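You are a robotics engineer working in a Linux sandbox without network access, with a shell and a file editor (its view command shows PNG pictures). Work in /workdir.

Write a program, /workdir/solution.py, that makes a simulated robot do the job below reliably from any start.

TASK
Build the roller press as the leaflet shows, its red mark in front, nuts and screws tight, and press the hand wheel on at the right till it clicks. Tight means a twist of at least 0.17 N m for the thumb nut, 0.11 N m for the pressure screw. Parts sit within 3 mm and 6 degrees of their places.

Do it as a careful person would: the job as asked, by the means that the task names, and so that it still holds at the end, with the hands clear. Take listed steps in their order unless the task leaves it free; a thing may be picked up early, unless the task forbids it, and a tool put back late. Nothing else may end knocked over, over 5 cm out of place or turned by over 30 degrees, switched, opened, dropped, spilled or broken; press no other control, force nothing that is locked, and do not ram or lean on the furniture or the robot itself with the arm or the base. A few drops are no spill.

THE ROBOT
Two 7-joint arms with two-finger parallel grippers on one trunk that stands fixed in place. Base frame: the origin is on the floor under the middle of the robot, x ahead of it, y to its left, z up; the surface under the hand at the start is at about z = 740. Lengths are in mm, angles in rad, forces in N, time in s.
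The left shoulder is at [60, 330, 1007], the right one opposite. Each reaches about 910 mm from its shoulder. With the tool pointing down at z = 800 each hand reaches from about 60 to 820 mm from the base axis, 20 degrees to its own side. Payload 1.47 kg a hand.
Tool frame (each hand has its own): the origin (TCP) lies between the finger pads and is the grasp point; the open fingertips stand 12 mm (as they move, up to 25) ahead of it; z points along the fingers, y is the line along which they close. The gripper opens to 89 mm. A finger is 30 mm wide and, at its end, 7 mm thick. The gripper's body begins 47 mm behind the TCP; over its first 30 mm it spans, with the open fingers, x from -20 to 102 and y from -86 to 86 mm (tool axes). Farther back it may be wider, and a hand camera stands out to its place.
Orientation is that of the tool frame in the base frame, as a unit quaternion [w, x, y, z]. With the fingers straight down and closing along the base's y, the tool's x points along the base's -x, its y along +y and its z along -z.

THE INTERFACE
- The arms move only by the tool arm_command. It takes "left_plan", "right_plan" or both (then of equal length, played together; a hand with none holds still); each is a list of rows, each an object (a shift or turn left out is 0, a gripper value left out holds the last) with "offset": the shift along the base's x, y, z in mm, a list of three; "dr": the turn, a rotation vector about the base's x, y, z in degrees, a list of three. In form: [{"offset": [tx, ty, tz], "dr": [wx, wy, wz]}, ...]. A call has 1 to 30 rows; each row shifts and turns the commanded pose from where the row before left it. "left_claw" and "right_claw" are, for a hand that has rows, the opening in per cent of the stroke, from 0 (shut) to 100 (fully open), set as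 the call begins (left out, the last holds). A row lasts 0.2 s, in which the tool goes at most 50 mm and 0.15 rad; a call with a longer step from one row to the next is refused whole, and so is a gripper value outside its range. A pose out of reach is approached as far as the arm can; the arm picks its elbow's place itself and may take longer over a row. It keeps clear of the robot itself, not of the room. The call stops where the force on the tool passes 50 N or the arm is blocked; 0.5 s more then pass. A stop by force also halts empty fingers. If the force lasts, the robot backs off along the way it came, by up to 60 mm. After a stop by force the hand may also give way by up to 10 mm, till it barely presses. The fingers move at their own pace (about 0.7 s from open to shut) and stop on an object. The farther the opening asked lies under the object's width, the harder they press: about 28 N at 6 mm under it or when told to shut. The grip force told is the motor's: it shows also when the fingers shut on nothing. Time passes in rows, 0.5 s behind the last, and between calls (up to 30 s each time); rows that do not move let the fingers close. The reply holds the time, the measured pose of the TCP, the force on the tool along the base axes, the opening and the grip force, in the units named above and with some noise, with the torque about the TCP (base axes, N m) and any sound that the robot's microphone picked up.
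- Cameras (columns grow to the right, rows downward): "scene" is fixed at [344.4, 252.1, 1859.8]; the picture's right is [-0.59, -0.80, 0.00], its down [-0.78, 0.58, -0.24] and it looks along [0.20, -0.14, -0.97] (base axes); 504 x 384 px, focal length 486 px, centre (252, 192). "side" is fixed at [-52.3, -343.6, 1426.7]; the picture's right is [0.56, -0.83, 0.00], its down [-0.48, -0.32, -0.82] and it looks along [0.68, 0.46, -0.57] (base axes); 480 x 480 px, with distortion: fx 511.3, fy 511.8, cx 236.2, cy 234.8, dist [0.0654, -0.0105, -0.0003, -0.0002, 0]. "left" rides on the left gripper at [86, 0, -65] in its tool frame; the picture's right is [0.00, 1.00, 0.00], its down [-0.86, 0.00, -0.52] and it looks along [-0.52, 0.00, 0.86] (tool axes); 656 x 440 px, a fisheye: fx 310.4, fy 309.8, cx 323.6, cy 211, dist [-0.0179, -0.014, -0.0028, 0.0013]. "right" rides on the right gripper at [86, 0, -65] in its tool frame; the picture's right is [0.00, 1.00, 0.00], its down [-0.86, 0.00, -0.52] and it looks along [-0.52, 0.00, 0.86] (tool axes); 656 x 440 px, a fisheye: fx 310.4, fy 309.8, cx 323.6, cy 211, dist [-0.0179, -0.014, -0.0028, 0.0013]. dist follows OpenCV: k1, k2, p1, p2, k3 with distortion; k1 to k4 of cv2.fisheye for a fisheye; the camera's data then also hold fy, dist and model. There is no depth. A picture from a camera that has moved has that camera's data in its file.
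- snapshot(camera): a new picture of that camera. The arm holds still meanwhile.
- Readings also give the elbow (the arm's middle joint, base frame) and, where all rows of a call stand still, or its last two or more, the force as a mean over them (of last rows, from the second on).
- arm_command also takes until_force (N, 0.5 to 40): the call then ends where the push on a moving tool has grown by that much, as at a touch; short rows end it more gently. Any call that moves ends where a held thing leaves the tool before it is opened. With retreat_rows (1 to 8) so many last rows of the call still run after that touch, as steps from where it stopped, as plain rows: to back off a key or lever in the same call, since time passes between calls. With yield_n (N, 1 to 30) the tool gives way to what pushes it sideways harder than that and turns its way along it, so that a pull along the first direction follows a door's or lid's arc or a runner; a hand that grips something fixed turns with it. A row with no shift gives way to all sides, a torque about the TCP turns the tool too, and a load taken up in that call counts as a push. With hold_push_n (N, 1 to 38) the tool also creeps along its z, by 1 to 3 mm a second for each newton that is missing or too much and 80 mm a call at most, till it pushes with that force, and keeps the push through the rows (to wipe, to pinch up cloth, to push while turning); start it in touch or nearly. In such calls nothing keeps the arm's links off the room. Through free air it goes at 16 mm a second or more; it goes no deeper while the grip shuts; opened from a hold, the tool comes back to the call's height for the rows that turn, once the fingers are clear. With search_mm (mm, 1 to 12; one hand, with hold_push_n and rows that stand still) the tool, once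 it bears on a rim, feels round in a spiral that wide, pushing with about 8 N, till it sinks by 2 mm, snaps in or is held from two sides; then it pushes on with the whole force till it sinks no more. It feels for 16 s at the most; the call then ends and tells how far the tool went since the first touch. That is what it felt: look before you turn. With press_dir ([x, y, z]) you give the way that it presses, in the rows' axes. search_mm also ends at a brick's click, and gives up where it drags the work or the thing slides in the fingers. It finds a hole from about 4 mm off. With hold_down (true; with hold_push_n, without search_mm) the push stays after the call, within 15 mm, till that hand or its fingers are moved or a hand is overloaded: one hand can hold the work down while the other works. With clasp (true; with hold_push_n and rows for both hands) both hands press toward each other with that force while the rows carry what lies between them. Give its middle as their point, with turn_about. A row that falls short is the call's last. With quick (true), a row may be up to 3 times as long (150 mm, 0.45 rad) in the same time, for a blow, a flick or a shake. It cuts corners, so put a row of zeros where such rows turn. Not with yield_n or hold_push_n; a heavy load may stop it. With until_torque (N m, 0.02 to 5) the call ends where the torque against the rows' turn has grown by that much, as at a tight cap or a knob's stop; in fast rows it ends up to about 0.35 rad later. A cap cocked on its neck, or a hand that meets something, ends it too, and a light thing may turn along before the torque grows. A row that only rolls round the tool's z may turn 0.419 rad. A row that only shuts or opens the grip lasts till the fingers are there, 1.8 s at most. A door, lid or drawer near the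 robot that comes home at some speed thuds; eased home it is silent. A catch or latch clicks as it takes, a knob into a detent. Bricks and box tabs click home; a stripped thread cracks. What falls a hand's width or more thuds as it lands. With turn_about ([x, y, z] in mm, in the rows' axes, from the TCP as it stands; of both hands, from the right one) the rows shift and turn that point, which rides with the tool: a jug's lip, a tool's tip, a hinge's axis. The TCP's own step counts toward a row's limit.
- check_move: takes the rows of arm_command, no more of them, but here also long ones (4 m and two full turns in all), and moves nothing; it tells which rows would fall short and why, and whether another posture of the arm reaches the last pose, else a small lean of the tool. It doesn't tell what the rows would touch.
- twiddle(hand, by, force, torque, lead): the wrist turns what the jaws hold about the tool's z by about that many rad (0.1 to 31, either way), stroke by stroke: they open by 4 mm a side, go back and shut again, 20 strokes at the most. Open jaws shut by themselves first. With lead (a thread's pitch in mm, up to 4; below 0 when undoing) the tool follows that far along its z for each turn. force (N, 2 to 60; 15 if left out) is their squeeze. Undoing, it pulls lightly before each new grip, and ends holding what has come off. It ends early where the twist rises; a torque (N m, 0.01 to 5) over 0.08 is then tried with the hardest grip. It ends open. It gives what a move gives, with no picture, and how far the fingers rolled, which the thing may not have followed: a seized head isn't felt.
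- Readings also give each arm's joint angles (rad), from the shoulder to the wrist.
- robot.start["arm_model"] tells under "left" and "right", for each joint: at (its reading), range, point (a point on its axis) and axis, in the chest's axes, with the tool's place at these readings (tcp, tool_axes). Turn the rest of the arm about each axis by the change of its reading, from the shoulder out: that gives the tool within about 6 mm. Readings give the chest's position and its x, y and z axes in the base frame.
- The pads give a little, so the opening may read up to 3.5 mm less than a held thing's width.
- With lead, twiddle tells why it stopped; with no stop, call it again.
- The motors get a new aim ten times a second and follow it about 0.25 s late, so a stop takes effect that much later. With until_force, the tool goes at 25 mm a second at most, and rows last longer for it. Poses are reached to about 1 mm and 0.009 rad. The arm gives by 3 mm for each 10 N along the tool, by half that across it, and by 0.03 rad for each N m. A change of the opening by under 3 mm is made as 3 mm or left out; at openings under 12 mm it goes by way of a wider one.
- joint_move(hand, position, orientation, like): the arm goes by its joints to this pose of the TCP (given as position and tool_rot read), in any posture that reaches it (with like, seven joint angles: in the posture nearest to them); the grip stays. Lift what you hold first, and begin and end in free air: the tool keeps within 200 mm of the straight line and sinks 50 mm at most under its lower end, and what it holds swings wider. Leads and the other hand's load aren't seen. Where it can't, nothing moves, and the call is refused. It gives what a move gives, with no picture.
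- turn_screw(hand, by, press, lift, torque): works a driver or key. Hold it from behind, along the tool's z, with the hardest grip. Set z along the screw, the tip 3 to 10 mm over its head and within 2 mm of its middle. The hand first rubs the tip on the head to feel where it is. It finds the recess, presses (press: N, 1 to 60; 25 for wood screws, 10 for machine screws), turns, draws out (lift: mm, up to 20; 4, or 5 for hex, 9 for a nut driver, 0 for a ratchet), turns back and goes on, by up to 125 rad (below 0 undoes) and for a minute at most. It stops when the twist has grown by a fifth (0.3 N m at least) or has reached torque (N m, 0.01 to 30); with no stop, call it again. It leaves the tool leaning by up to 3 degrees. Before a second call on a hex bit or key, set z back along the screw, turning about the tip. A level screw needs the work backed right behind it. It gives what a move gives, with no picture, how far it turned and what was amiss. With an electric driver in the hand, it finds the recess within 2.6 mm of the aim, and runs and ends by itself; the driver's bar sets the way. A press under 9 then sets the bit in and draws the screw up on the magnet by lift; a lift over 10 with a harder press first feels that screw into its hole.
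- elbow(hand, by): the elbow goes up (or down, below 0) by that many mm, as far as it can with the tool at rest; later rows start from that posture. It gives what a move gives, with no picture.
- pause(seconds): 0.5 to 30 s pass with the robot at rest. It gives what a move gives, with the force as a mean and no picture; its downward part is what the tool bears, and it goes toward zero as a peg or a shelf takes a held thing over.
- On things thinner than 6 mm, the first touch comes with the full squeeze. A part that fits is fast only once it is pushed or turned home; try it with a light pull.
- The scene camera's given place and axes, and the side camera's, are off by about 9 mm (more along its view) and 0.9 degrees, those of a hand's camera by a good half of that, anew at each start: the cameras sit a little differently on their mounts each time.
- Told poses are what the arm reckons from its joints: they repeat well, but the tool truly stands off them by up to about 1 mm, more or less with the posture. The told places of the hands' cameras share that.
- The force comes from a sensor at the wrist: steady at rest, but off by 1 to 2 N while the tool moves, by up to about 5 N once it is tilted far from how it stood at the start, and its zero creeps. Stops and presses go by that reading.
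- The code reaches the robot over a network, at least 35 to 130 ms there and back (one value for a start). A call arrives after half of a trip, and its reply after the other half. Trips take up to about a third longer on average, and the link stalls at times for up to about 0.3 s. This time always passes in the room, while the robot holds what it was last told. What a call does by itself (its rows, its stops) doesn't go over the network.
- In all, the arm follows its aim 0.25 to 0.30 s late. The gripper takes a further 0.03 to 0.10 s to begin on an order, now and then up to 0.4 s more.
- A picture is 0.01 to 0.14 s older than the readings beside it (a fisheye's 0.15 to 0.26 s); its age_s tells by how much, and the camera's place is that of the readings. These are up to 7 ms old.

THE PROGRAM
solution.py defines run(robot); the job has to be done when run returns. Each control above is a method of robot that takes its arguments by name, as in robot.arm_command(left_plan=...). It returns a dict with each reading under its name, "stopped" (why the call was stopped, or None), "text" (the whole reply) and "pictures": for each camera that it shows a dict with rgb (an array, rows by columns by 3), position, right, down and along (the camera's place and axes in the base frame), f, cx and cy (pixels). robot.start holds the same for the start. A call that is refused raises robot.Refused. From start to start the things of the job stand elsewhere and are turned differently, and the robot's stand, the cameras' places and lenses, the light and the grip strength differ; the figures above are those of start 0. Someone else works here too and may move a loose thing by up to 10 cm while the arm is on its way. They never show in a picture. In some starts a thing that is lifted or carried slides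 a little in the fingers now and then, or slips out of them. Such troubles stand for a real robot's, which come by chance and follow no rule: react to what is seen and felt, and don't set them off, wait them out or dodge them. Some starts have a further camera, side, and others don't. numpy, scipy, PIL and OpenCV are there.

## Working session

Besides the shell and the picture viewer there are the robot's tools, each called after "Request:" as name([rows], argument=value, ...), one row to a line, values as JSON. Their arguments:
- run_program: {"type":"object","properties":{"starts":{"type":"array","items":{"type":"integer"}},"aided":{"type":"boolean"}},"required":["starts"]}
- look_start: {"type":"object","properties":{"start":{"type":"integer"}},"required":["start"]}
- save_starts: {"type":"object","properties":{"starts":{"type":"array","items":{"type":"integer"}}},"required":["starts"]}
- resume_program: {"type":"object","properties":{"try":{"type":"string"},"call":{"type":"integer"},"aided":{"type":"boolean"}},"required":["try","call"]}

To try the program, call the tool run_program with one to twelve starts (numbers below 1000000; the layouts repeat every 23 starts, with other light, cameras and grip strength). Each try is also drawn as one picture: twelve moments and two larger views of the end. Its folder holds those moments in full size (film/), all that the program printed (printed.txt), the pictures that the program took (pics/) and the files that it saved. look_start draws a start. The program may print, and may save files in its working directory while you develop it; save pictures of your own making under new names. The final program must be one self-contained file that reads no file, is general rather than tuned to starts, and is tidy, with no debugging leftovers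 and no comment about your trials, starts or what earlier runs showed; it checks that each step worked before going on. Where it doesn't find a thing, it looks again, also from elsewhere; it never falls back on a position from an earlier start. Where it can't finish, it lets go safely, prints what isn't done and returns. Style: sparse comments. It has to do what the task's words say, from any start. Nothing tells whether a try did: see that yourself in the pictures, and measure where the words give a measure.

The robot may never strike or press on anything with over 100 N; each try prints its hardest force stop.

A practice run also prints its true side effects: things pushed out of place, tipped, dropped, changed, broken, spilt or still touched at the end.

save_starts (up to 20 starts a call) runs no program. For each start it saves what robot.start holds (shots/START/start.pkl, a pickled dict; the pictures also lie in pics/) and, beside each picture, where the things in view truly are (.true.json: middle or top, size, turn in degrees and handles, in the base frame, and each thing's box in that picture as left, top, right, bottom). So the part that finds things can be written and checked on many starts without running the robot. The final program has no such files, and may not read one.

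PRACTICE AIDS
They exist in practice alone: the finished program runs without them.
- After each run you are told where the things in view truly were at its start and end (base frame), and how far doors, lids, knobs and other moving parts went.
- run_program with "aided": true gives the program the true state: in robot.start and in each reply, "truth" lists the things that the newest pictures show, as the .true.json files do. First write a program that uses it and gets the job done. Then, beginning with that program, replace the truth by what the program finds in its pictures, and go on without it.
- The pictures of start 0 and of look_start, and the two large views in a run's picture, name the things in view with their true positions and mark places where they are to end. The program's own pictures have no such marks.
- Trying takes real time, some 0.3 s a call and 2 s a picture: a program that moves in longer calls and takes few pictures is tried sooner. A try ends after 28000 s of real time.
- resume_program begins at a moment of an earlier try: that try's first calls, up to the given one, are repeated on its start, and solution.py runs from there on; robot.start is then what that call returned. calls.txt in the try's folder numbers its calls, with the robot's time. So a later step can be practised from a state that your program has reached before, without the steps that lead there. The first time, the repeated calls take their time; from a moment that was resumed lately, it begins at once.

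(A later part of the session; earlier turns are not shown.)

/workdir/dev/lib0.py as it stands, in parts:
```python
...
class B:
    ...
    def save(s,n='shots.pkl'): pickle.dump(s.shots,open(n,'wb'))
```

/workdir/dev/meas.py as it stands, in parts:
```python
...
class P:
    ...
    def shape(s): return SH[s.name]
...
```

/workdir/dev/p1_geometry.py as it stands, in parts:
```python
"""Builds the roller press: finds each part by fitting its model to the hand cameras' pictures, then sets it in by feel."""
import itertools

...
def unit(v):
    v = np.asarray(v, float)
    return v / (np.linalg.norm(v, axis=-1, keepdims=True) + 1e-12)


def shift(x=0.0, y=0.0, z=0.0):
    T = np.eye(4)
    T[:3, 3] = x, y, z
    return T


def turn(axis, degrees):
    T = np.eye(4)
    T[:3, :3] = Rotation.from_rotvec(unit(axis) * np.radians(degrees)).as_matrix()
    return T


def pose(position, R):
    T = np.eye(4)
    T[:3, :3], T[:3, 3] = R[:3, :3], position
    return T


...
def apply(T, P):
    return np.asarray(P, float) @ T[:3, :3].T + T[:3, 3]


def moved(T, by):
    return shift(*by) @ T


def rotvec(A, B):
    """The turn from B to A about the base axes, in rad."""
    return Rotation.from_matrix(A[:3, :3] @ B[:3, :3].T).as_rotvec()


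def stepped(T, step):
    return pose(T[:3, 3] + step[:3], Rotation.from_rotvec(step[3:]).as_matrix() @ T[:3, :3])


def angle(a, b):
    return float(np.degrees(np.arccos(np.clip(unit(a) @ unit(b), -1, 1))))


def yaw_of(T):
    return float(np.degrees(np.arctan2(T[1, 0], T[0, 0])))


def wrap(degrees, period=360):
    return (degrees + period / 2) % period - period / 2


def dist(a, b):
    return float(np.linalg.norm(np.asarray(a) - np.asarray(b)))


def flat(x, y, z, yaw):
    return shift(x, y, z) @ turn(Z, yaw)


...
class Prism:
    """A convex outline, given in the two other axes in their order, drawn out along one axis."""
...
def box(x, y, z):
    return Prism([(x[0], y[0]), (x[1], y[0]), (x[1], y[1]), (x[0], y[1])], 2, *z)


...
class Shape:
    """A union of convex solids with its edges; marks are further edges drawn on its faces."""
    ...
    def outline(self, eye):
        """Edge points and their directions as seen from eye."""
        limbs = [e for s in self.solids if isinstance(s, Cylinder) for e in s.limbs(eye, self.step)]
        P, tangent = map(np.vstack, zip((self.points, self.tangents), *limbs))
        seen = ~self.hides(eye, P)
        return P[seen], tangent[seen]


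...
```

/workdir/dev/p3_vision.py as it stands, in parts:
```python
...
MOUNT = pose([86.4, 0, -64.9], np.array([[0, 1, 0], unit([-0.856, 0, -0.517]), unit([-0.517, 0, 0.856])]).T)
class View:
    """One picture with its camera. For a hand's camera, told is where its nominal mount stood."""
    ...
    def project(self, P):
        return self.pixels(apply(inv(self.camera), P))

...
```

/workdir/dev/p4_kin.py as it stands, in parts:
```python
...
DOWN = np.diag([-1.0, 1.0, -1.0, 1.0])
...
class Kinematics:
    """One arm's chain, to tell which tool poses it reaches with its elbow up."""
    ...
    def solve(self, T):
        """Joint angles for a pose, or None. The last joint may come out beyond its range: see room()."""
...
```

View /workdir/a.png

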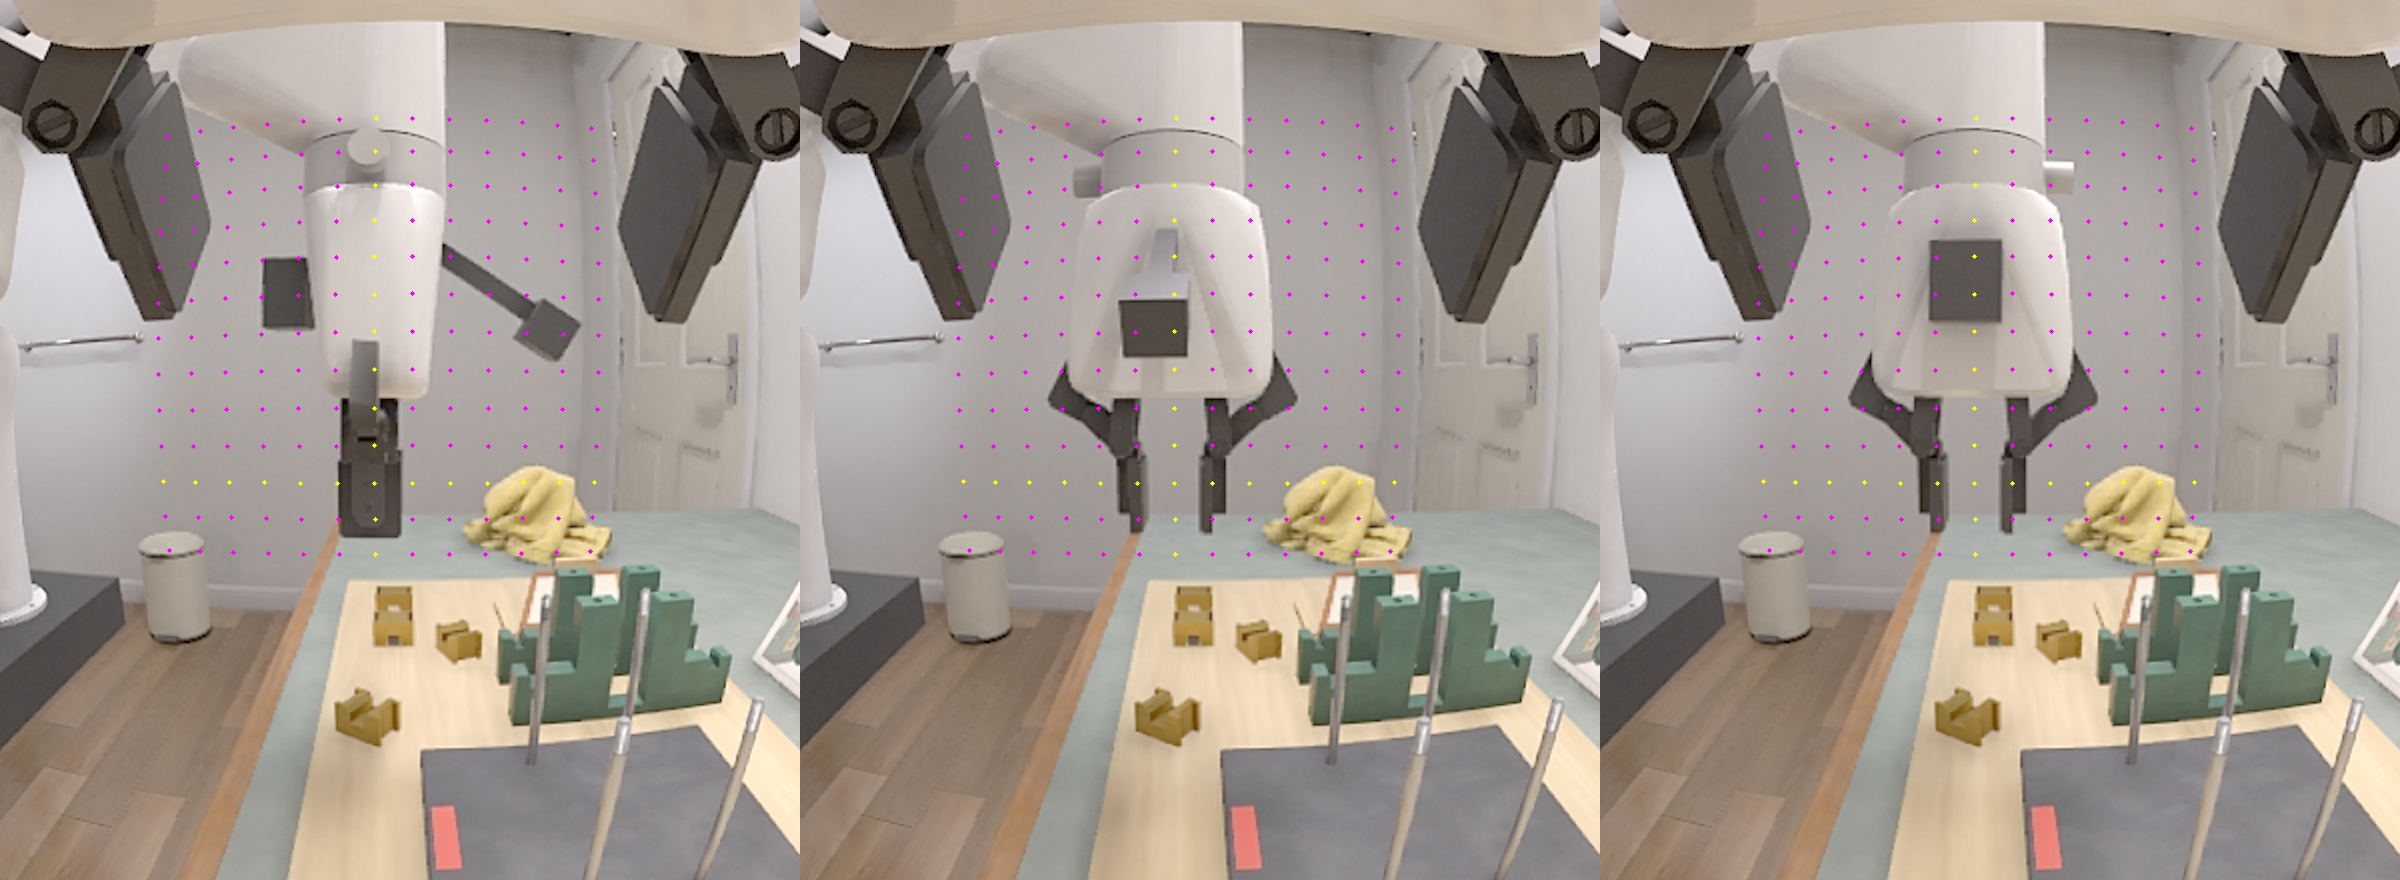

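```bash
cd /workdir && cat > dev/r1.py <<'E'
import json,glob,pickle,sys
sys.path.insert(0,'/workdir/dev')
from p1_geometry import *
exec(open('/workdir/dev/p4_kin.py').read())
for s in range(23):
    seen={}
    for f in glob.glob(f'shots/{s}/pics/*.true.json'):
        for t in json.load(open(f))['things']: seen[(t['name'],tuple(t['centre']))]=t
    d=pickle.load(open(f'shots/{s}/start.pkl','rb'))
    K={h:Kinematics(d['arm_model'][h],pose(d['chest position'],np.array(d['chest axes']).T)) for h in('left','right')}
    g=lambda n:[np.array(k[1]) for k in seen if k[0]==n]
    b=g('press base')[0];yaw=[t['yaw'] for k,t in seen.items() if k[0]=='press base'][0]
    def e(h,p,z):
        q=K[h].solve(shift(p[0],p[1],z)@DOWN); return ' -- ' if q is None else '%.2f'%q[3]
    D=lambda h,p:int(dist(K[h].shoulder[:2],p[:2]))
    dr=g('drive roller');br=g('red bridge')
    print(s,b[:2].astype(int),int(yaw),'L',[e('left',b+[29,v,0],925) for v in(63,-63)],'R',[e('right',b+[29,v,0],925) for v in(63,-63)],'base',D('left',b),D('right',b),'drive',[(p[:2].astype(int).tolist(),D('left',p),D('right',p)) for p in dr],'bridge',[(D('left',p),D('right',p)) for p in br],'cheek',[D('left',p) for p in g('side cheek')],'brg',max(D('left',p) for p in g('brass bearing')),'bed',[D('left',p) for p in g('sliding bed')])
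print(K['left'].limits,K['left'].shoulder)
E
python dev/r1.py; python -c "
import json;print(json.load(open('/workdir/shots/5/pics/'+sorted(__import__('os').listdir('/workdir/shots/5/pics'))[-4+0].replace('.png','.true.json').replace('.true.true','.true')))) " | cut -c1-900; ls shots/5/pics
```

```text
0 [613 176] -91 L ['1.58', '1.40'] R [' -- ', ' -- '] base 574 749 drive [([735, -45], 772, 732)] bridge [(732, 565), (770, 551)] cheek [610, 613] brg 487 bed [628]
1 [609 187] -90 L ['1.62', '1.45'] R [' -- ', ' -- '] base 567 753 drive [([734, -32], 764, 736)] bridge [(725, 568), (762, 553)] cheek [604, 607] brg 536 bed [717]
2 [606 138] -90 L ['1.58', '1.35'] R [' -- ', '0.47'] base 579 719 drive [([734, -80], 789, 719)] bridge [(759, 557), (799, 547)] cheek [603, 601] brg 534 bed [683]
3 [605  80] -90 L ['1.51', '1.18'] R [' -- ', '1.03'] base 599 681 drive [([732, -138], 819, 698)] bridge [(799, 544), (841, 539)] cheek [610, 602] brg 521 bed [658]
4 [605 130] -90 L ['1.58', '1.34'] R [' -- ', '0.67'] base 580 712 drive [([732, -88], 791, 713)] bridge [(763, 552), (803, 543)] cheek [603, 599] brg 529 bed [661]
5 [601  38] 83 L ['1.44', '1.02'] R [' -- ', '1.23'] base 614 654 drive [([762, -179], 867, 717)] bridge [(849, 570), (891, 570)] cheek [648, 636] brg 521 bed [681]
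6 [605 130] -90 L ['1.58', '1.34'] R [' -- ', '0.67'] base 580 713 drive [([732, -88], 791, 714)] bridge [(764, 553), (803, 543)] cheek [603, 600] brg 726 bed [601]
7 [609 128] -91 L ['1.56', '1.31'] R [' -- ', '0.62'] base 585 714 drive [([731, -94], 793, 711)] bridge [(761, 547), (801, 537)] cheek [611, 609] brg 524 bed [696]
8 [605 230] -90 L ['1.66', '1.54'] R [' -- ', ' -- '] base 554 781 drive [([732, 12], 743, 754)] bridge [(696, 583), (732, 564)] cheek [601, 607] brg 567 bed [671]
9 [517  94] 2 L ['1.93', '1.68'] R ['0.84', '1.50'] base 514 623 drive [([758, -132], 837, 725)] bridge [(817, 573), (858, 570)] cheek [627, 618] brg 497 bed [682]
10 [623 137] -91 L ['1.49', '1.24'] R [' -- ', ' -- '] base 595 731 drive [([747, -83], 801, 730)] bridge [(768, 567), (806, 556)] cheek [622, 620] brg 479 bed [692]
11 [622 134] -89 L ['1.50', '1.24'] R [' -- ', ' -- '] base 595 728 drive [([753, -82], 806, 735)] bridge [(777, 576), (816, 568)] cheek [616, 612] brg 586 bed [710]
12 [624 127] 4 L ['1.47', '1.21'] R [' -- ', ' -- '] base 599 725 drive [([732, -88], 791, 714)] bridge [(763, 553), (803, 543)] cheek [603, 600] brg 680 bed [606]
13 [609  16] -92 L ['1.35', '0.80'] R [' -- ', '1.25'] base 632 648 drive [([832, -188], 929, 784)] bridge [(905, 640), (944, 640)] cheek [719, 707] brg 564 bed [702]
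14 [689 199] -86 L ['1.11', '0.86'] R [' -- ', ' -- '] base 642 821 drive [([737, -31], 767, 740)] bridge [(728, 572), (766, 559)] cheek [603, 605] brg 479 bed [629]
15 [623  38] -89 L ['1.32', '0.80'] R [' -- ', '1.08'] base 634 672 drive [([754, -179], 860, 710)] bridge [(847, 564), (889, 565)] cheek [635, 622] brg 505 bed [635]
16 [605 180] -90 L ['1.63', '1.46'] R [' -- ', ' -- '] base 565 746 drive [([732, -38], 766, 732)] bridge [(729, 565), (767, 551)] cheek [600, 601] brg 546 bed [680]
17 [623  81] -89 L ['1.41', '1.04'] R [' -- ', '0.85'] base 615 697 drive [([754, -136], 836, 720)] bridge [(815, 568), (856, 564)] cheek [625, 616] brg 487 bed [622]
18 [605 130] -90 L ['1.58', '1.34'] R [' -- ', '0.66'] base 580 713 drive [([732, -88], 791, 714)] bridge [(763, 553), (803, 543)] cheek [603, 600] brg 470 bed [608]
19 [675 177] -91 L ['1.20', '0.94'] R [' -- ', ' -- '] base 633 797 drive [([799, -43], 827, 792)] bridge [(780, 627), (815, 614)] cheek [672, 674] brg 620 bed [747]
20 [659 142] -90 L ['1.28', '0.97'] R [' -- ', ' -- '] base 627 762 drive [([786, -76], 831, 768)] bridge [(794, 607), (831, 597)] cheek [656, 654] brg 512 bed [694]
21 [618 131] -90 L ['1.51', '1.26'] R [' -- ', ' -- '] base 592 723 drive [([744, -88], 801, 725)] bridge [(771, 565), (810, 554)] cheek [617, 614] brg 470 bed [605]
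22 [605 130] -90 L ['1.58', '1.34'] R [' -- ', '0.67'] base 580 712 drive [([732, -88], 791, 714)] bridge [(763, 553), (803, 543)] cheek [603, 600] brg 456 bed [590]
[[-3.05433  3.05433]
 [-2.02458  2.05949]
 [-3.05433  3.05433]
 [-0.05236  3.15905]
 [-3.05433  3.05433]
 [-1.65806  3.10669]
 [-3.05433  3.05433]] [  59.868  330.124 1007.   ]
{'time_s': 0.0, 'things': [{'name': 'press base', 'centre': [601.0, 38.0, 809.0], 'size': [170.0, 190.0, 126.0], 'yaw': 83.0, 'tilt': 0, 'foot_top_z': [746.0, 872.0], 'box': [194, 158, 283, 252]}, {'name': 'bed roller', 'centre': [697.0, -165.0, 762.0], 'size': [32.0, 32.0, 154.0], 'yaw': -180.0, 'tilt': 90, 'foot_top_z': [746.0, 778.0], 'box': [297, 163, 363, 180]}, {'name': 'drive roller', 'centre': [762.0, -179.0, 762.0], 'size': [32.0, 32.0, 181.0], 'yaw': 180.0, 'tilt': 90, 'foot_top_z': [746.0, 778.0], 'box': [299, 136, 376, 154]}, {'name': 'side cheek', 'centre': [690.0, 175.0, 792.0], 'size': [18.0, 168.0, 92.0], 'yaw': -90.0, 'tilt': 0, 'foot_top_z': [746.0, 838.0], 'box': [174, 123, 194, 197]}, {'name': 'thin runner', 'centre': [638.0, -165.0, 754.0], 'size': [16.0, 16.0, 144.0], 'yaw': -180.0, 'tilt': 90, 'foot_top_z': [746.0, 762.0], 'box': [296, 191, 359, 203]}, {'name': 'br
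000_left.json
000_left.png
000_left.true.json
000_right.json
000_right.png
000_right.true.json
000_scene.json
000_scene.png
000_scene.true.json
000_side.json
000_side.png
000_side.true.json
```

```bash
cd /workdir && python -c "
import pickle,numpy as np,cv2
from PIL import Image
ims=[]
for s in [0,5,6,8,9,12,13,14,19,21,22,3]:
    d=pickle.load(open(f'shots/{s}/start.pkl','rb'))
    im=d['pictures']['scene']['rgb'].copy();cv2.putText(im,str(s),(5,25),0,1,(255,255,0),2);ims.append(im)
Image.fromarray(np.vstack([np.hstack(ims[i:i+4]) for i in(0,4,8)])).save('a.png')"
```

```text
(no output)
```

View /workdir/a.png

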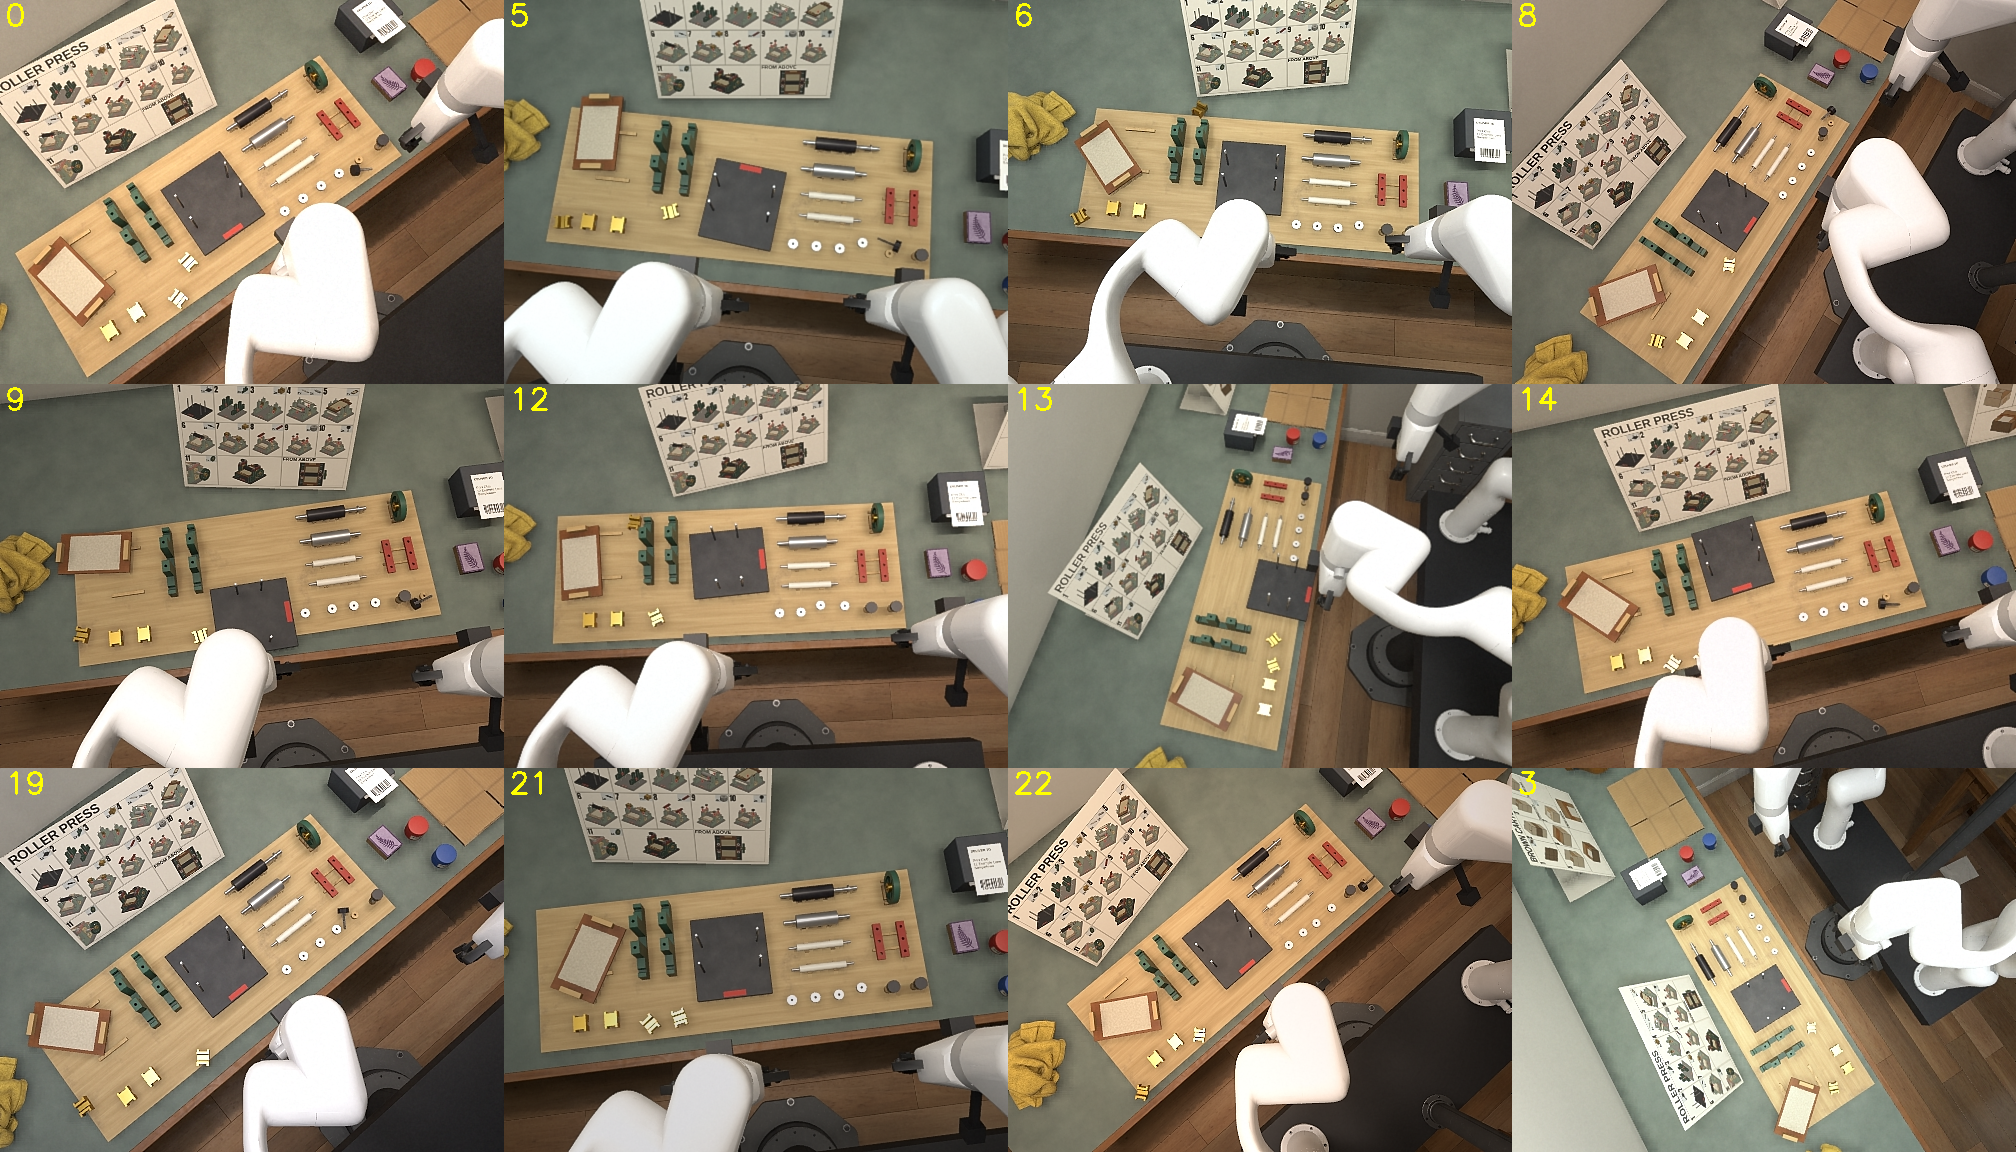

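```bash
cd /workdir/dev && mkdir -p old && mv m1.pkl old/ && cp p1_geometry.py p3_vision.py p4_kin.py shapes.py meas.py old/ && cat > p5_arm.py <<'E'


def finger_reach(width):
    """How far the fingertips stand ahead of the TCP."""
    return float(np.interp(width, [0, 20, 30, 45, 60, 76, 89], [24.9, 24.9, 24.6, 23.3, 20.9, 16.7, 12]))


@functools.lru_cache(None)
def hand_shape(width, opened=None, grown=0):
    """The gripper in its tool frame, with the room that the fingers sweep up to a wider opening."""
    solids = [box((-30, 30), (-54, 54), (-160, -47)), box((-42, 42), (-42, 42), (-300, -140)),
              box((-60, -20), (-19, 19), (-124, -80)), box((30, 90), (-8, 8), (-130, -88))]
    if not grown:
        solids.append(box((76, 114), (-16, 16), (-102, -60)))
    g = grown
    for w in {width, opened or width}:
        h, tip = w / 2, finger_reach(w)
        finger = [(h - g, tip + g), (h + 7 + g, tip + g), (h + 7 + g, tip - 12), (h - g, tip - 12)]
        root = [(h - g, tip - 10 + g), (h + 13 + g, tip - 10 + g), (h + 16 + g, tip - 42), (h - g, tip - 42)]
        link = [(h + 2 - g, tip - 38), (h + 18 + g, tip - 36), (60 + 0.6 * h + g, tip - 63), (52, -80), (12, -60)]
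        for side in (-1, 1):
            solids += [Prism(np.array(o) * [side, 1], 0, -15.5 - g, 15.5 + g) for o in (finger, root, link)]
    return Shape(solids, step=8)


def swing_and_yaw(T):
    """An orientation as a lean (rotation vector) after a yaw (degrees) of the upright tool."""
    axis = np.cross(-Z, T[:3, 2])
    swing = unit(axis) * np.radians(angle(-Z, T[:3, 2]))
    return swing, yaw_of(Rotation.from_rotvec(-swing).as_matrix() @ (T @ DOWN)[:3, :3])


def between(A, B, step, yawing=None):
    """Poses on the straight way from A to B; yawing picks the way round."""
    (swing_a, yaw_a), (swing_b, yaw_b) = swing_and_yaw(A), swing_and_yaw(B)
    yaw = wrap(yaw_b - yaw_a) if yawing is None else yawing + wrap(yaw_b - yaw_a - yawing)
    turning = dist(swing_a, swing_b) + np.radians(abs(yaw))
    n = int(max(dist(A[:3, 3], B[:3, 3]) / step, turning / min(0.13, step / 150))) + 1
    return [stepped(pose(A[:3, 3] + s * (B - A)[:3, 3], turn(Z, yaw_a + s * yaw) @ DOWN),
                    np.r_[0, 0, 0, swing_a + s * (swing_b - swing_a)]) for s in np.arange(1, n + 1) / n]


class Trouble(Exception):
    """A step did not go as planned."""


class Arm:
    def __init__(self, robot, side):
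        start = robot.start
        self.robot, self.side, self.mount = robot, side, MOUNT
        self.kinematics = Kinematics(start["arm_model"][side], pose(start["chest position"], np.array(start["chest axes"]).T))
        self.held = self.hold = None
        self.read(start)

    def read(self, reply):
        own = {key[len(self.side) + 1:]: value for key, value in reply.items() if key.startswith(self.side + "_")}
        self.pose = pose(own["position"], Rotation.from_quat(np.roll(own["tool_rot"], -1)).as_matrix())
        self.width, self.joints = own["width"], np.array(own["joint angles"])
        self.force, self.moment = np.array(own.get("mean force", own["contact_force"])), np.array(own["moment"])
        self.stopped, self.text = reply.get("stopped"), reply.get("text", "")
        self.carry_along()

    def carry_along(self):
        if self.held:
            self.held.pose = self.pose @ self.hold

    def follow(self, poses, rest=0, opening=None, **options):
        """Moves through the poses, a row each, and stands for some rows. False if the arm was stopped or fell short."""
        rows = [{"offset": (B - A)[:3, 3].tolist(), "dr": np.degrees(rotvec(B, A)).tolist()}
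                for A, B in zip([self.pose, *poses], poses)] + [{}] * rest
        goal = poses[-1] if poses else self.pose
        if opening is not None:
            options[self.side + "_claw"] = float(np.clip(opening / 0.887, 0, 100))
        for first in range(0, len(rows), 30):
            self.read(self.robot.arm_command(**{self.side + "_plan": rows[first:first + 30]}, **options))
            if self.stopped:
                return False
        return dist(goal[:3, 3], self.pose[:3, 3]) < 4 and np.linalg.norm(rotvec(goal, self.pose)) < 0.04

    def move(self, T, step=30, **options):
        return self.follow(between(self.pose, T, step), **options)

    def shift(self, by, step=30, **options):
        return self.move(moved(self.pose, by), step, **options)

    def grip(self, opening):
        self.follow([], 1, opening)

    def swing_to(self, T):
        q = self.kinematics.solve(T)
        self.read(self.robot.joint_move(hand=self.side, position=T[:3, 3].tolist(), like=None if q is None else q.tolist(),
                                        orientation=np.roll(Rotation.from_matrix(T[:3, :3]).as_quat(), 1).tolist()))

    def yawing_to(self, T):
        """About how far the tool has to yaw to T for its last joint to stay in range."""
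        q = self.kinematics.solve(T)
        if q is None:
            return None
        change = q - self.joints
        return float(np.degrees(change[0] + change[2] - change[6]))

    def look(self):
        picture = self.robot.snapshot(camera=self.side)["pictures"][self.side]
        view = View(picture, self.mount, hand_shape(round(self.width), grown=1.5))
        self.pose = view.tool
        self.carry_along()
        return view

    def viewing(self, point, distance, yaw, lean):
        """The tool pose from which the camera has the point in the clear part of its picture."""
        R = turn(Z, yaw) @ turn(Y, lean) @ DOWN
        return moved(R, point - apply(R @ self.mount, distance * unit([0, -0.15, 1])))
E
sed -i 's/^import itertools/import functools\nimport itertools/' p1_geometry.py
cat > d_proxy.py <<'E'


import pickle, time, traceback, base64, zlib
np.set_printoptions(precision=2, suppress=True, linewidth=170)
class Proxy:
    def __init__(s, robot, n=0):
        s.r = robot; s.start = robot.start; s.Refused = robot.Refused; s.log = [('start', {}, robot.start)]; s.n = n
    def __getattr__(s, name):
        f = getattr(s.r, name)
        def g(**k):
            k = {a: b for a, b in k.items() if b is not None}
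            try: r = f(**k)
            except s.Refused as e:
                s.n += 1; s.log.append((name, k, repr(e))); raise
            s.n += 1; s.log.append((name, k, r)); return r
        return g
    def save(s):
        L = []
        for n, k, r in s.log:
            if isinstance(r, dict):
                r = dict(r); r['pictures'] = {c: dict(p, rgb=cv2.imencode('.png', p['rgb'])[1].tobytes()) for c, p in r.get('pictures', {}).items()}
            L.append((n, k, r))
        pickle.dump(L, open('log.pkl', 'wb'))
E
cat > d_survey.py <<'E'
SURVEY = {"left": [((630, 460), 330, 200, 20), ((630, 150), 330, 165, 22), ((620, 130), 290, 50, 5), ((620, 330), 290, 280, 5)],
          "right": [((630, -250), 320, 170, 20), ((630, -40), 320, 200, 22), ((620, -130), 280, 310, 5), ((620, -200), 280, 80, 5)]}
def run(robot):
    R = Proxy(robot)
    try:
        A = {h: Arm(R, h) for h in ('left', 'right')}
        park = {'left': flat(400, 480, 1020, 200) @ DOWN, 'right': flat(400, -480, 1020, 160) @ DOWN}
        A['right'].swing_to(park['right'])
        for h, a in A.items():
            for i, (p, d, yaw, lean) in enumerate(SURVEY[h]):
                T = a.viewing(np.r_[p, 746], d, yaw, lean)
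                if i == 0: a.swing_to(T); ok = a.follow([], 2)
                else: ok = a.follow(between(a.pose, T, 45, a.yawing_to(T)), 2)
                a.look()
                if not ok: print(h, ok, T[:3, 3], a.kinematics.solve(T), a.joints)
            a.follow(between(a.pose, park[h], 45, a.yawing_to(park[h])))
    finally:
        R.save()
E
cat > t1.py <<'E'
import pickle
for f in 'p1_geometry p3_vision p4_kin p5_arm d_proxy d_survey'.split(): exec(open(f+'.py').read())
class R: start=pickle.load(open('../shots/0/start.pkl','rb'))
for h in SURVEY:
    a=Arm(R,h)
    for p,d,yaw,lean in SURVEY[h]:
        T=a.viewing(np.r_[p,746],d,yaw,lean);print(h,T[:3,3],(T@MOUNT)[:3,3],a.kinematics.solve(T))
print(a.kinematics.axes, a.kinematics.solve(flat(400,-480,1020,160)@DOWN), a.kinematics.solve(flat(400,-480,1020,190)@DOWN), a.kinematics.solve(flat(400,-330,1020,190)@DOWN))
E
python t1.py; cat p1_geometry.py p3_vision.py p4_kin.py p5_arm.py d_proxy.py d_survey.py > ../solution.py
```

```text
left [588.63 444.94 985.12] [ 644.07  465.12 1075.66] [-0.2  -0.    0.    2.11 -0.08  0.69  0.2 ]
left [579.44 163.55 983.44] [ 633.34  149.11 1075.98] [ 0.32 -0.    0.    2.14 -0.03  0.63  0.08]
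left [615.33 124.43 950.24] [ 563.64   62.83 1022.43] [ 0.32  0.46  0.    1.48  0.09  1.24 -1.97]
left [618.74 337.16 950.24] [ 604.77  416.36 1022.43] [ 0.02  0.32  0.    1.67 -0.09  1.16  1.8 ]
right [ 586.2  -242.28  975.13] [ 644.3  -252.52 1065.67] [ 0.2  -0.    0.    2.13 -0.2   0.7   0.51]
right [580.72 -57.94 973.44] [ 633.15  -38.85 1065.98] [ 0.49  0.14  0.    1.98 -0.09  0.64  0.21]
right [ 617.27 -126.75  940.71] [ 565.58  -65.14 1012.89] [ 0.32  0.46  0.    1.49  0.09  1.22 -1.98]
right [ 619.26 -204.18  940.71] [ 605.3  -283.38 1012.89] [ 0.25  0.4   0.    1.59 -0.09  1.19  2.03]
[[ 0.    0.    1.  ]
 [-0.99  0.13  0.  ]
 [-0.06 -0.48  0.88]
 [-0.58  0.73  0.36]
 [ 0.75  0.65 -0.13]
 [-0.66  0.75 -0.  ]
 [ 0.    0.   -1.  ]] [-0.42 -0.36  0.    2.25 -0.    1.25 -0.07] [-0.42 -0.36  0.    2.25 -0.    1.25 -0.59] [-0.   -0.47  0.    2.34 -0.    1.28 -0.17]
```

```bash
cd /workdir/dev && sed -i 's/return float(np.degrees(change\[0\] + change\[2\] - change\[6\]))/return float(np.degrees(change[0] + change[2] - change[6]) * self.kinematics.axes[0, 2])/' p5_arm.py && cat p1_geometry.py p3_vision.py p4_kin.py p5_arm.py d_proxy.py d_survey.py > ../solution.py
```

```text
(no output)
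```

Request:
run_program(starts=[9,12,13])

```text
start 9: the program ran to its end; ended at 48 s after 23 calls; force stops 0; side effects: none; picture: runs/009_start9/film.png
truly, at the start (base frame, mm): press base middle [517.0, 94.0, 808.0], turned 2.0 degrees; bed roller middle [693.0, -120.0, 762.0], turned -179.0 degrees; drive roller middle [758.0, -132.0, 762.0], turned -179.0 degrees; side cheek middle [678.0, 220.0, 792.0], turned -89.0 degrees; thin runner middle [634.0, -121.0, 754.0], turned -179.0 degrees; brass bearing middle [488.0, 223.0, 758.0], turned -169.0 degrees; brass bearing middle [508.0, 357.0, 758.0], turned -89.0 degrees; red bridge middle [629.0, -257.0, 757.0], turned -89.0 degrees; side cheek middle [677.0, 282.0, 792.0], turned -89.0 degrees; thin runner middle [584.0, -123.0, 754.0], turned -179.0 degrees; brass bearing middle [525.0, 506.0, 758.0], turned -105.0 degrees; brass bearing middle [507.0, 425.0, 758.0], turned -89.0 degrees; red bridge middle [630.0, -312.0, 757.0], turned -89.0 degrees; sliding bed middle [728.0, 470.0, 762.0], turned -6.0 degrees; thumb nut middle [513.0, -31.0, 753.0], turned -12.0 degrees; thumb nut middle [515.0, -97.0, 753.0], turned -89.0 degrees
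truly, at the end (base frame, mm): press base middle [517.0, 94.0, 808.0], turned 2.0 degrees; bed roller middle [693.0, -120.0, 762.0], turned -179.0 degrees; drive roller middle [758.0, -132.0, 762.0], turned -179.0 degrees; side cheek middle [678.0, 220.0, 792.0], turned -89.0 degrees; thin runner middle [634.0, -121.0, 754.0], turned -179.0 degrees; brass bearing middle [488.0, 223.0, 758.0], turned -169.0 degrees; brass bearing middle [508.0, 357.0, 758.0], turned -89.0 degrees; red bridge middle [629.0, -257.0, 757.0], turned -89.0 degrees; side cheek middle [677.0, 282.0, 792.0], turned -89.0 degrees; thin runner middle [584.0, -123.0, 754.0], turned -179.0 degrees; brass bearing middle [525.0, 506.0, 758.0], turned -105.0 degrees; brass bearing middle [507.0, 425.0, 758.0], turned -89.0 degrees; red bridge middle [630.0, -312.0, 757.0], turned -89.0 degrees; sliding bed middle [728.0, 470.0, 762.0], turned -6.0 degrees; thumb nut middle [513.0, -31.0, 753.0], turned -12.0 degrees; thumb nut middle [515.0, -97.0, 753.0], turned -89.0 degrees

start 12: the program ran to its end; ended at 49 s after 23 calls; force stops 0; side effects: none; picture: runs/009_start12/film.png
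truly, at the start (base frame, mm): press base middle [624.0, 127.0, 809.0], turned 4.0 degrees; bed roller middle [667.0, -75.0, 762.0], turned -180.0 degrees; drive roller middle [732.0, -88.0, 762.0], turned -180.0 degrees; side cheek middle [660.0, 265.0, 792.0], turned -90.0 degrees; thin runner middle [608.0, -75.0, 754.0], turned -180.0 degrees; brass bearing middle [492.0, 310.0, 758.0], turned -67.0 degrees; brass bearing middle [493.0, 406.0, 758.0], turned -90.0 degrees; red bridge middle [600.0, -210.0, 757.0], turned -90.0 degrees; side cheek middle [660.0, 327.0, 792.0], turned -90.0 degrees; thin runner middle [558.0, -75.0, 754.0], turned -180.0 degrees; brass bearing middle [739.0, 366.0, 758.0], turned 79.0 degrees; brass bearing middle [493.0, 474.0, 758.0], turned -90.0 degrees; red bridge middle [600.0, -265.0, 757.0], turned -90.0 degrees; sliding bed middle [641.0, 504.0, 763.0], turned 94.0 degrees; thumb nut middle [490.0, 5.0, 753.0], turned -90.0 degrees; thumb nut middle [490.0, -48.0, 753.0], turned -90.0 degrees
truly, at the end (base frame, mm): press base middle [624.0, 127.0, 809.0], turned 4.0 degrees; bed roller middle [667.0, -75.0, 762.0], turned -180.0 degrees; drive roller middle [732.0, -88.0, 762.0], turned -180.0 degrees; side cheek middle [660.0, 265.0, 792.0], turned -90.0 degrees; thin runner middle [608.0, -75.0, 754.0], turned -180.0 degrees; brass bearing middle [492.0, 310.0, 758.0], turned -67.0 degrees; brass bearing middle [493.0, 406.0, 758.0], turned -90.0 degrees; red bridge middle [600.0, -210.0, 757.0], turned -90.0 degrees; side cheek middle [660.0, 327.0, 792.0], turned -90.0 degrees; thin runner middle [558.0, -75.0, 754.0], turned -180.0 degrees; brass bearing middle [739.0, 366.0, 758.0], turned 79.0 degrees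; brass bearing middle [493.0, 474.0, 758.0], turned -90.0 degrees; red bridge middle [600.0, -265.0, 757.0], turned -90.0 degrees; sliding bed middle [641.0, 504.0, 763.0], turned 94.0 degrees; thumb nut middle [490.0, 5.0, 753.0], turned -90.0 degrees; thumb nut middle [490.0, -48.0, 753.0], turned -90.0 degrees

start 13: the program ran to its end; ended at 49 s after 23 calls; force stops 0; side effects: none; picture: runs/009_start13/film.png
truly, at the start (base frame, mm): press base middle [609.0, 16.0, 809.0], turned -92.0 degrees; bed roller middle [767.0, -175.0, 762.0], turned -180.0 degrees; drive roller middle [832.0, -188.0, 762.0], turned -180.0 degrees; side cheek middle [760.0, 165.0, 792.0], turned -90.0 degrees; thin runner middle [708.0, -175.0, 754.0], turned -180.0 degrees; brass bearing middle [604.0, 180.0, 758.0], turned -40.0 degrees; brass bearing middle [593.0, 306.0, 758.0], turned -90.0 degrees; red bridge middle [700.0, -310.0, 757.0], turned -90.0 degrees; side cheek middle [760.0, 227.0, 792.0], turned -90.0 degrees; thin runner middle [658.0, -175.0, 754.0], turned -180.0 degrees; brass bearing middle [592.0, 253.0, 758.0], turned 31.0 degrees; brass bearing middle [593.0, 374.0, 758.0], turned -90.0 degrees; red bridge middle [700.0, -365.0, 757.0], turned -90.0 degrees; sliding bed middle [761.0, 378.0, 765.0], turned 76.0 degrees; thumb nut middle [590.0, -95.0, 753.0], turned -90.0 degrees; thumb nut middle [590.0, -148.0, 753.0], turned -90.0 degrees
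truly, at the end (base frame, mm): press base middle [609.0, 16.0, 809.0], turned -92.0 degrees; bed roller middle [767.0, -175.0, 762.0], turned -180.0 degrees; drive roller middle [832.0, -188.0, 762.0], turned -180.0 degrees; side cheek middle [760.0, 165.0, 792.0], turned -90.0 degrees; thin runner middle [708.0, -175.0, 754.0], turned -180.0 degrees; brass bearing middle [604.0, 180.0, 758.0], turned -40.0 degrees; brass bearing middle [593.0, 306.0, 758.0], turned -90.0 degrees; red bridge middle [700.0, -310.0, 757.0], turned -90.0 degrees; side cheek middle [760.0, 227.0, 792.0], turned -90.0 degrees; thin runner middle [658.0, -175.0, 754.0], turned -180.0 degrees; brass bearing middle [592.0, 253.0, 758.0], turned 31.0 degrees; brass bearing middle [593.0, 374.0, 758.0], turned -90.0 degrees; red bridge middle [700.0, -365.0, 757.0], turned -90.0 degrees; sliding bed middle [761.0, 378.0, 765.0], turned 76.0 degrees; thumb nut middle [590.0, -95.0, 753.0], turned -90.0 degrees; thumb nut middle [590.0, -148.0, 753.0], turned -90.0 degrees
```

```bash
cd /workdir/dev && cat > dv.py <<'E'
import pickle,json,os,sys,time,glob
from PIL import Image
def src(*names):
    for f in names: exec(compile(open('/workdir/dev/'+f+'.py').read(),f+'.py','exec'),globals())
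src(*sorted(os.path.basename(f)[:-3] for f in glob.glob('/workdir/dev/p[0-9]_*.py')))
np.set_printoptions(precision=2,suppress=True,linewidth=170)
def load(run):
    L=pickle.load(open(glob.glob(f'/workdir/runs/{run}*/log.pkl')[0],'rb'))
    for n,k,r in L:
        if isinstance(r,dict):
            for p in r['pictures'].values(): p['rgb']=cv2.imdecode(np.frombuffer(p['rgb'],'u1'),1)
    return L
def sheet(ims,cols,name='a'):
    h=max(i.shape[0] for i in ims);w=max(i.shape[1] for i in ims)
    ims=[np.pad(i,((0,h-i.shape[0]),(0,w-i.shape[1]),(0,0))) for i in ims];ims+=[ims[0]*0]*(-len(ims)%cols)
    Image.fromarray(np.vstack([np.hstack(ims[i:i+cols]) for i in range(0,len(ims),cols)])).save(f'/workdir/{name}.png')
def overlay(v,parts,z=1,crop=None,gamma=.75):
    im=cv2.resize(v.rgb,None,fx=z,fy=z,interpolation=cv2.INTER_CUBIC)
    im=(255*(im/255)**gamma).astype('u1')
    for p in parts:
        _,uv,_=v.outline(p.shape,p.pose,[o for o in parts if o is not p])
        for u in uv: cv2.circle(im,tuple(int(16*((c+.5)*z-.5)) for c in u),6 if z<2 else 11,(255,0,255),-1,cv2.LINE_AA,4)
    if crop is not None:
        c=(v.project(np.array(crop[0],float))*z).astype(int);w,h=crop[1:]
        im=cv2.getRectSubPix(im,(w,h),(float(c[0]),float(c[1])))
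    return im
E
python -c "
from dv import *
L=load('009_start9');sheet([r['pictures'][k['camera']]['rgb'] for n,k,r in L if n=='snapshot'],3)"
```

```text
(no output)
```

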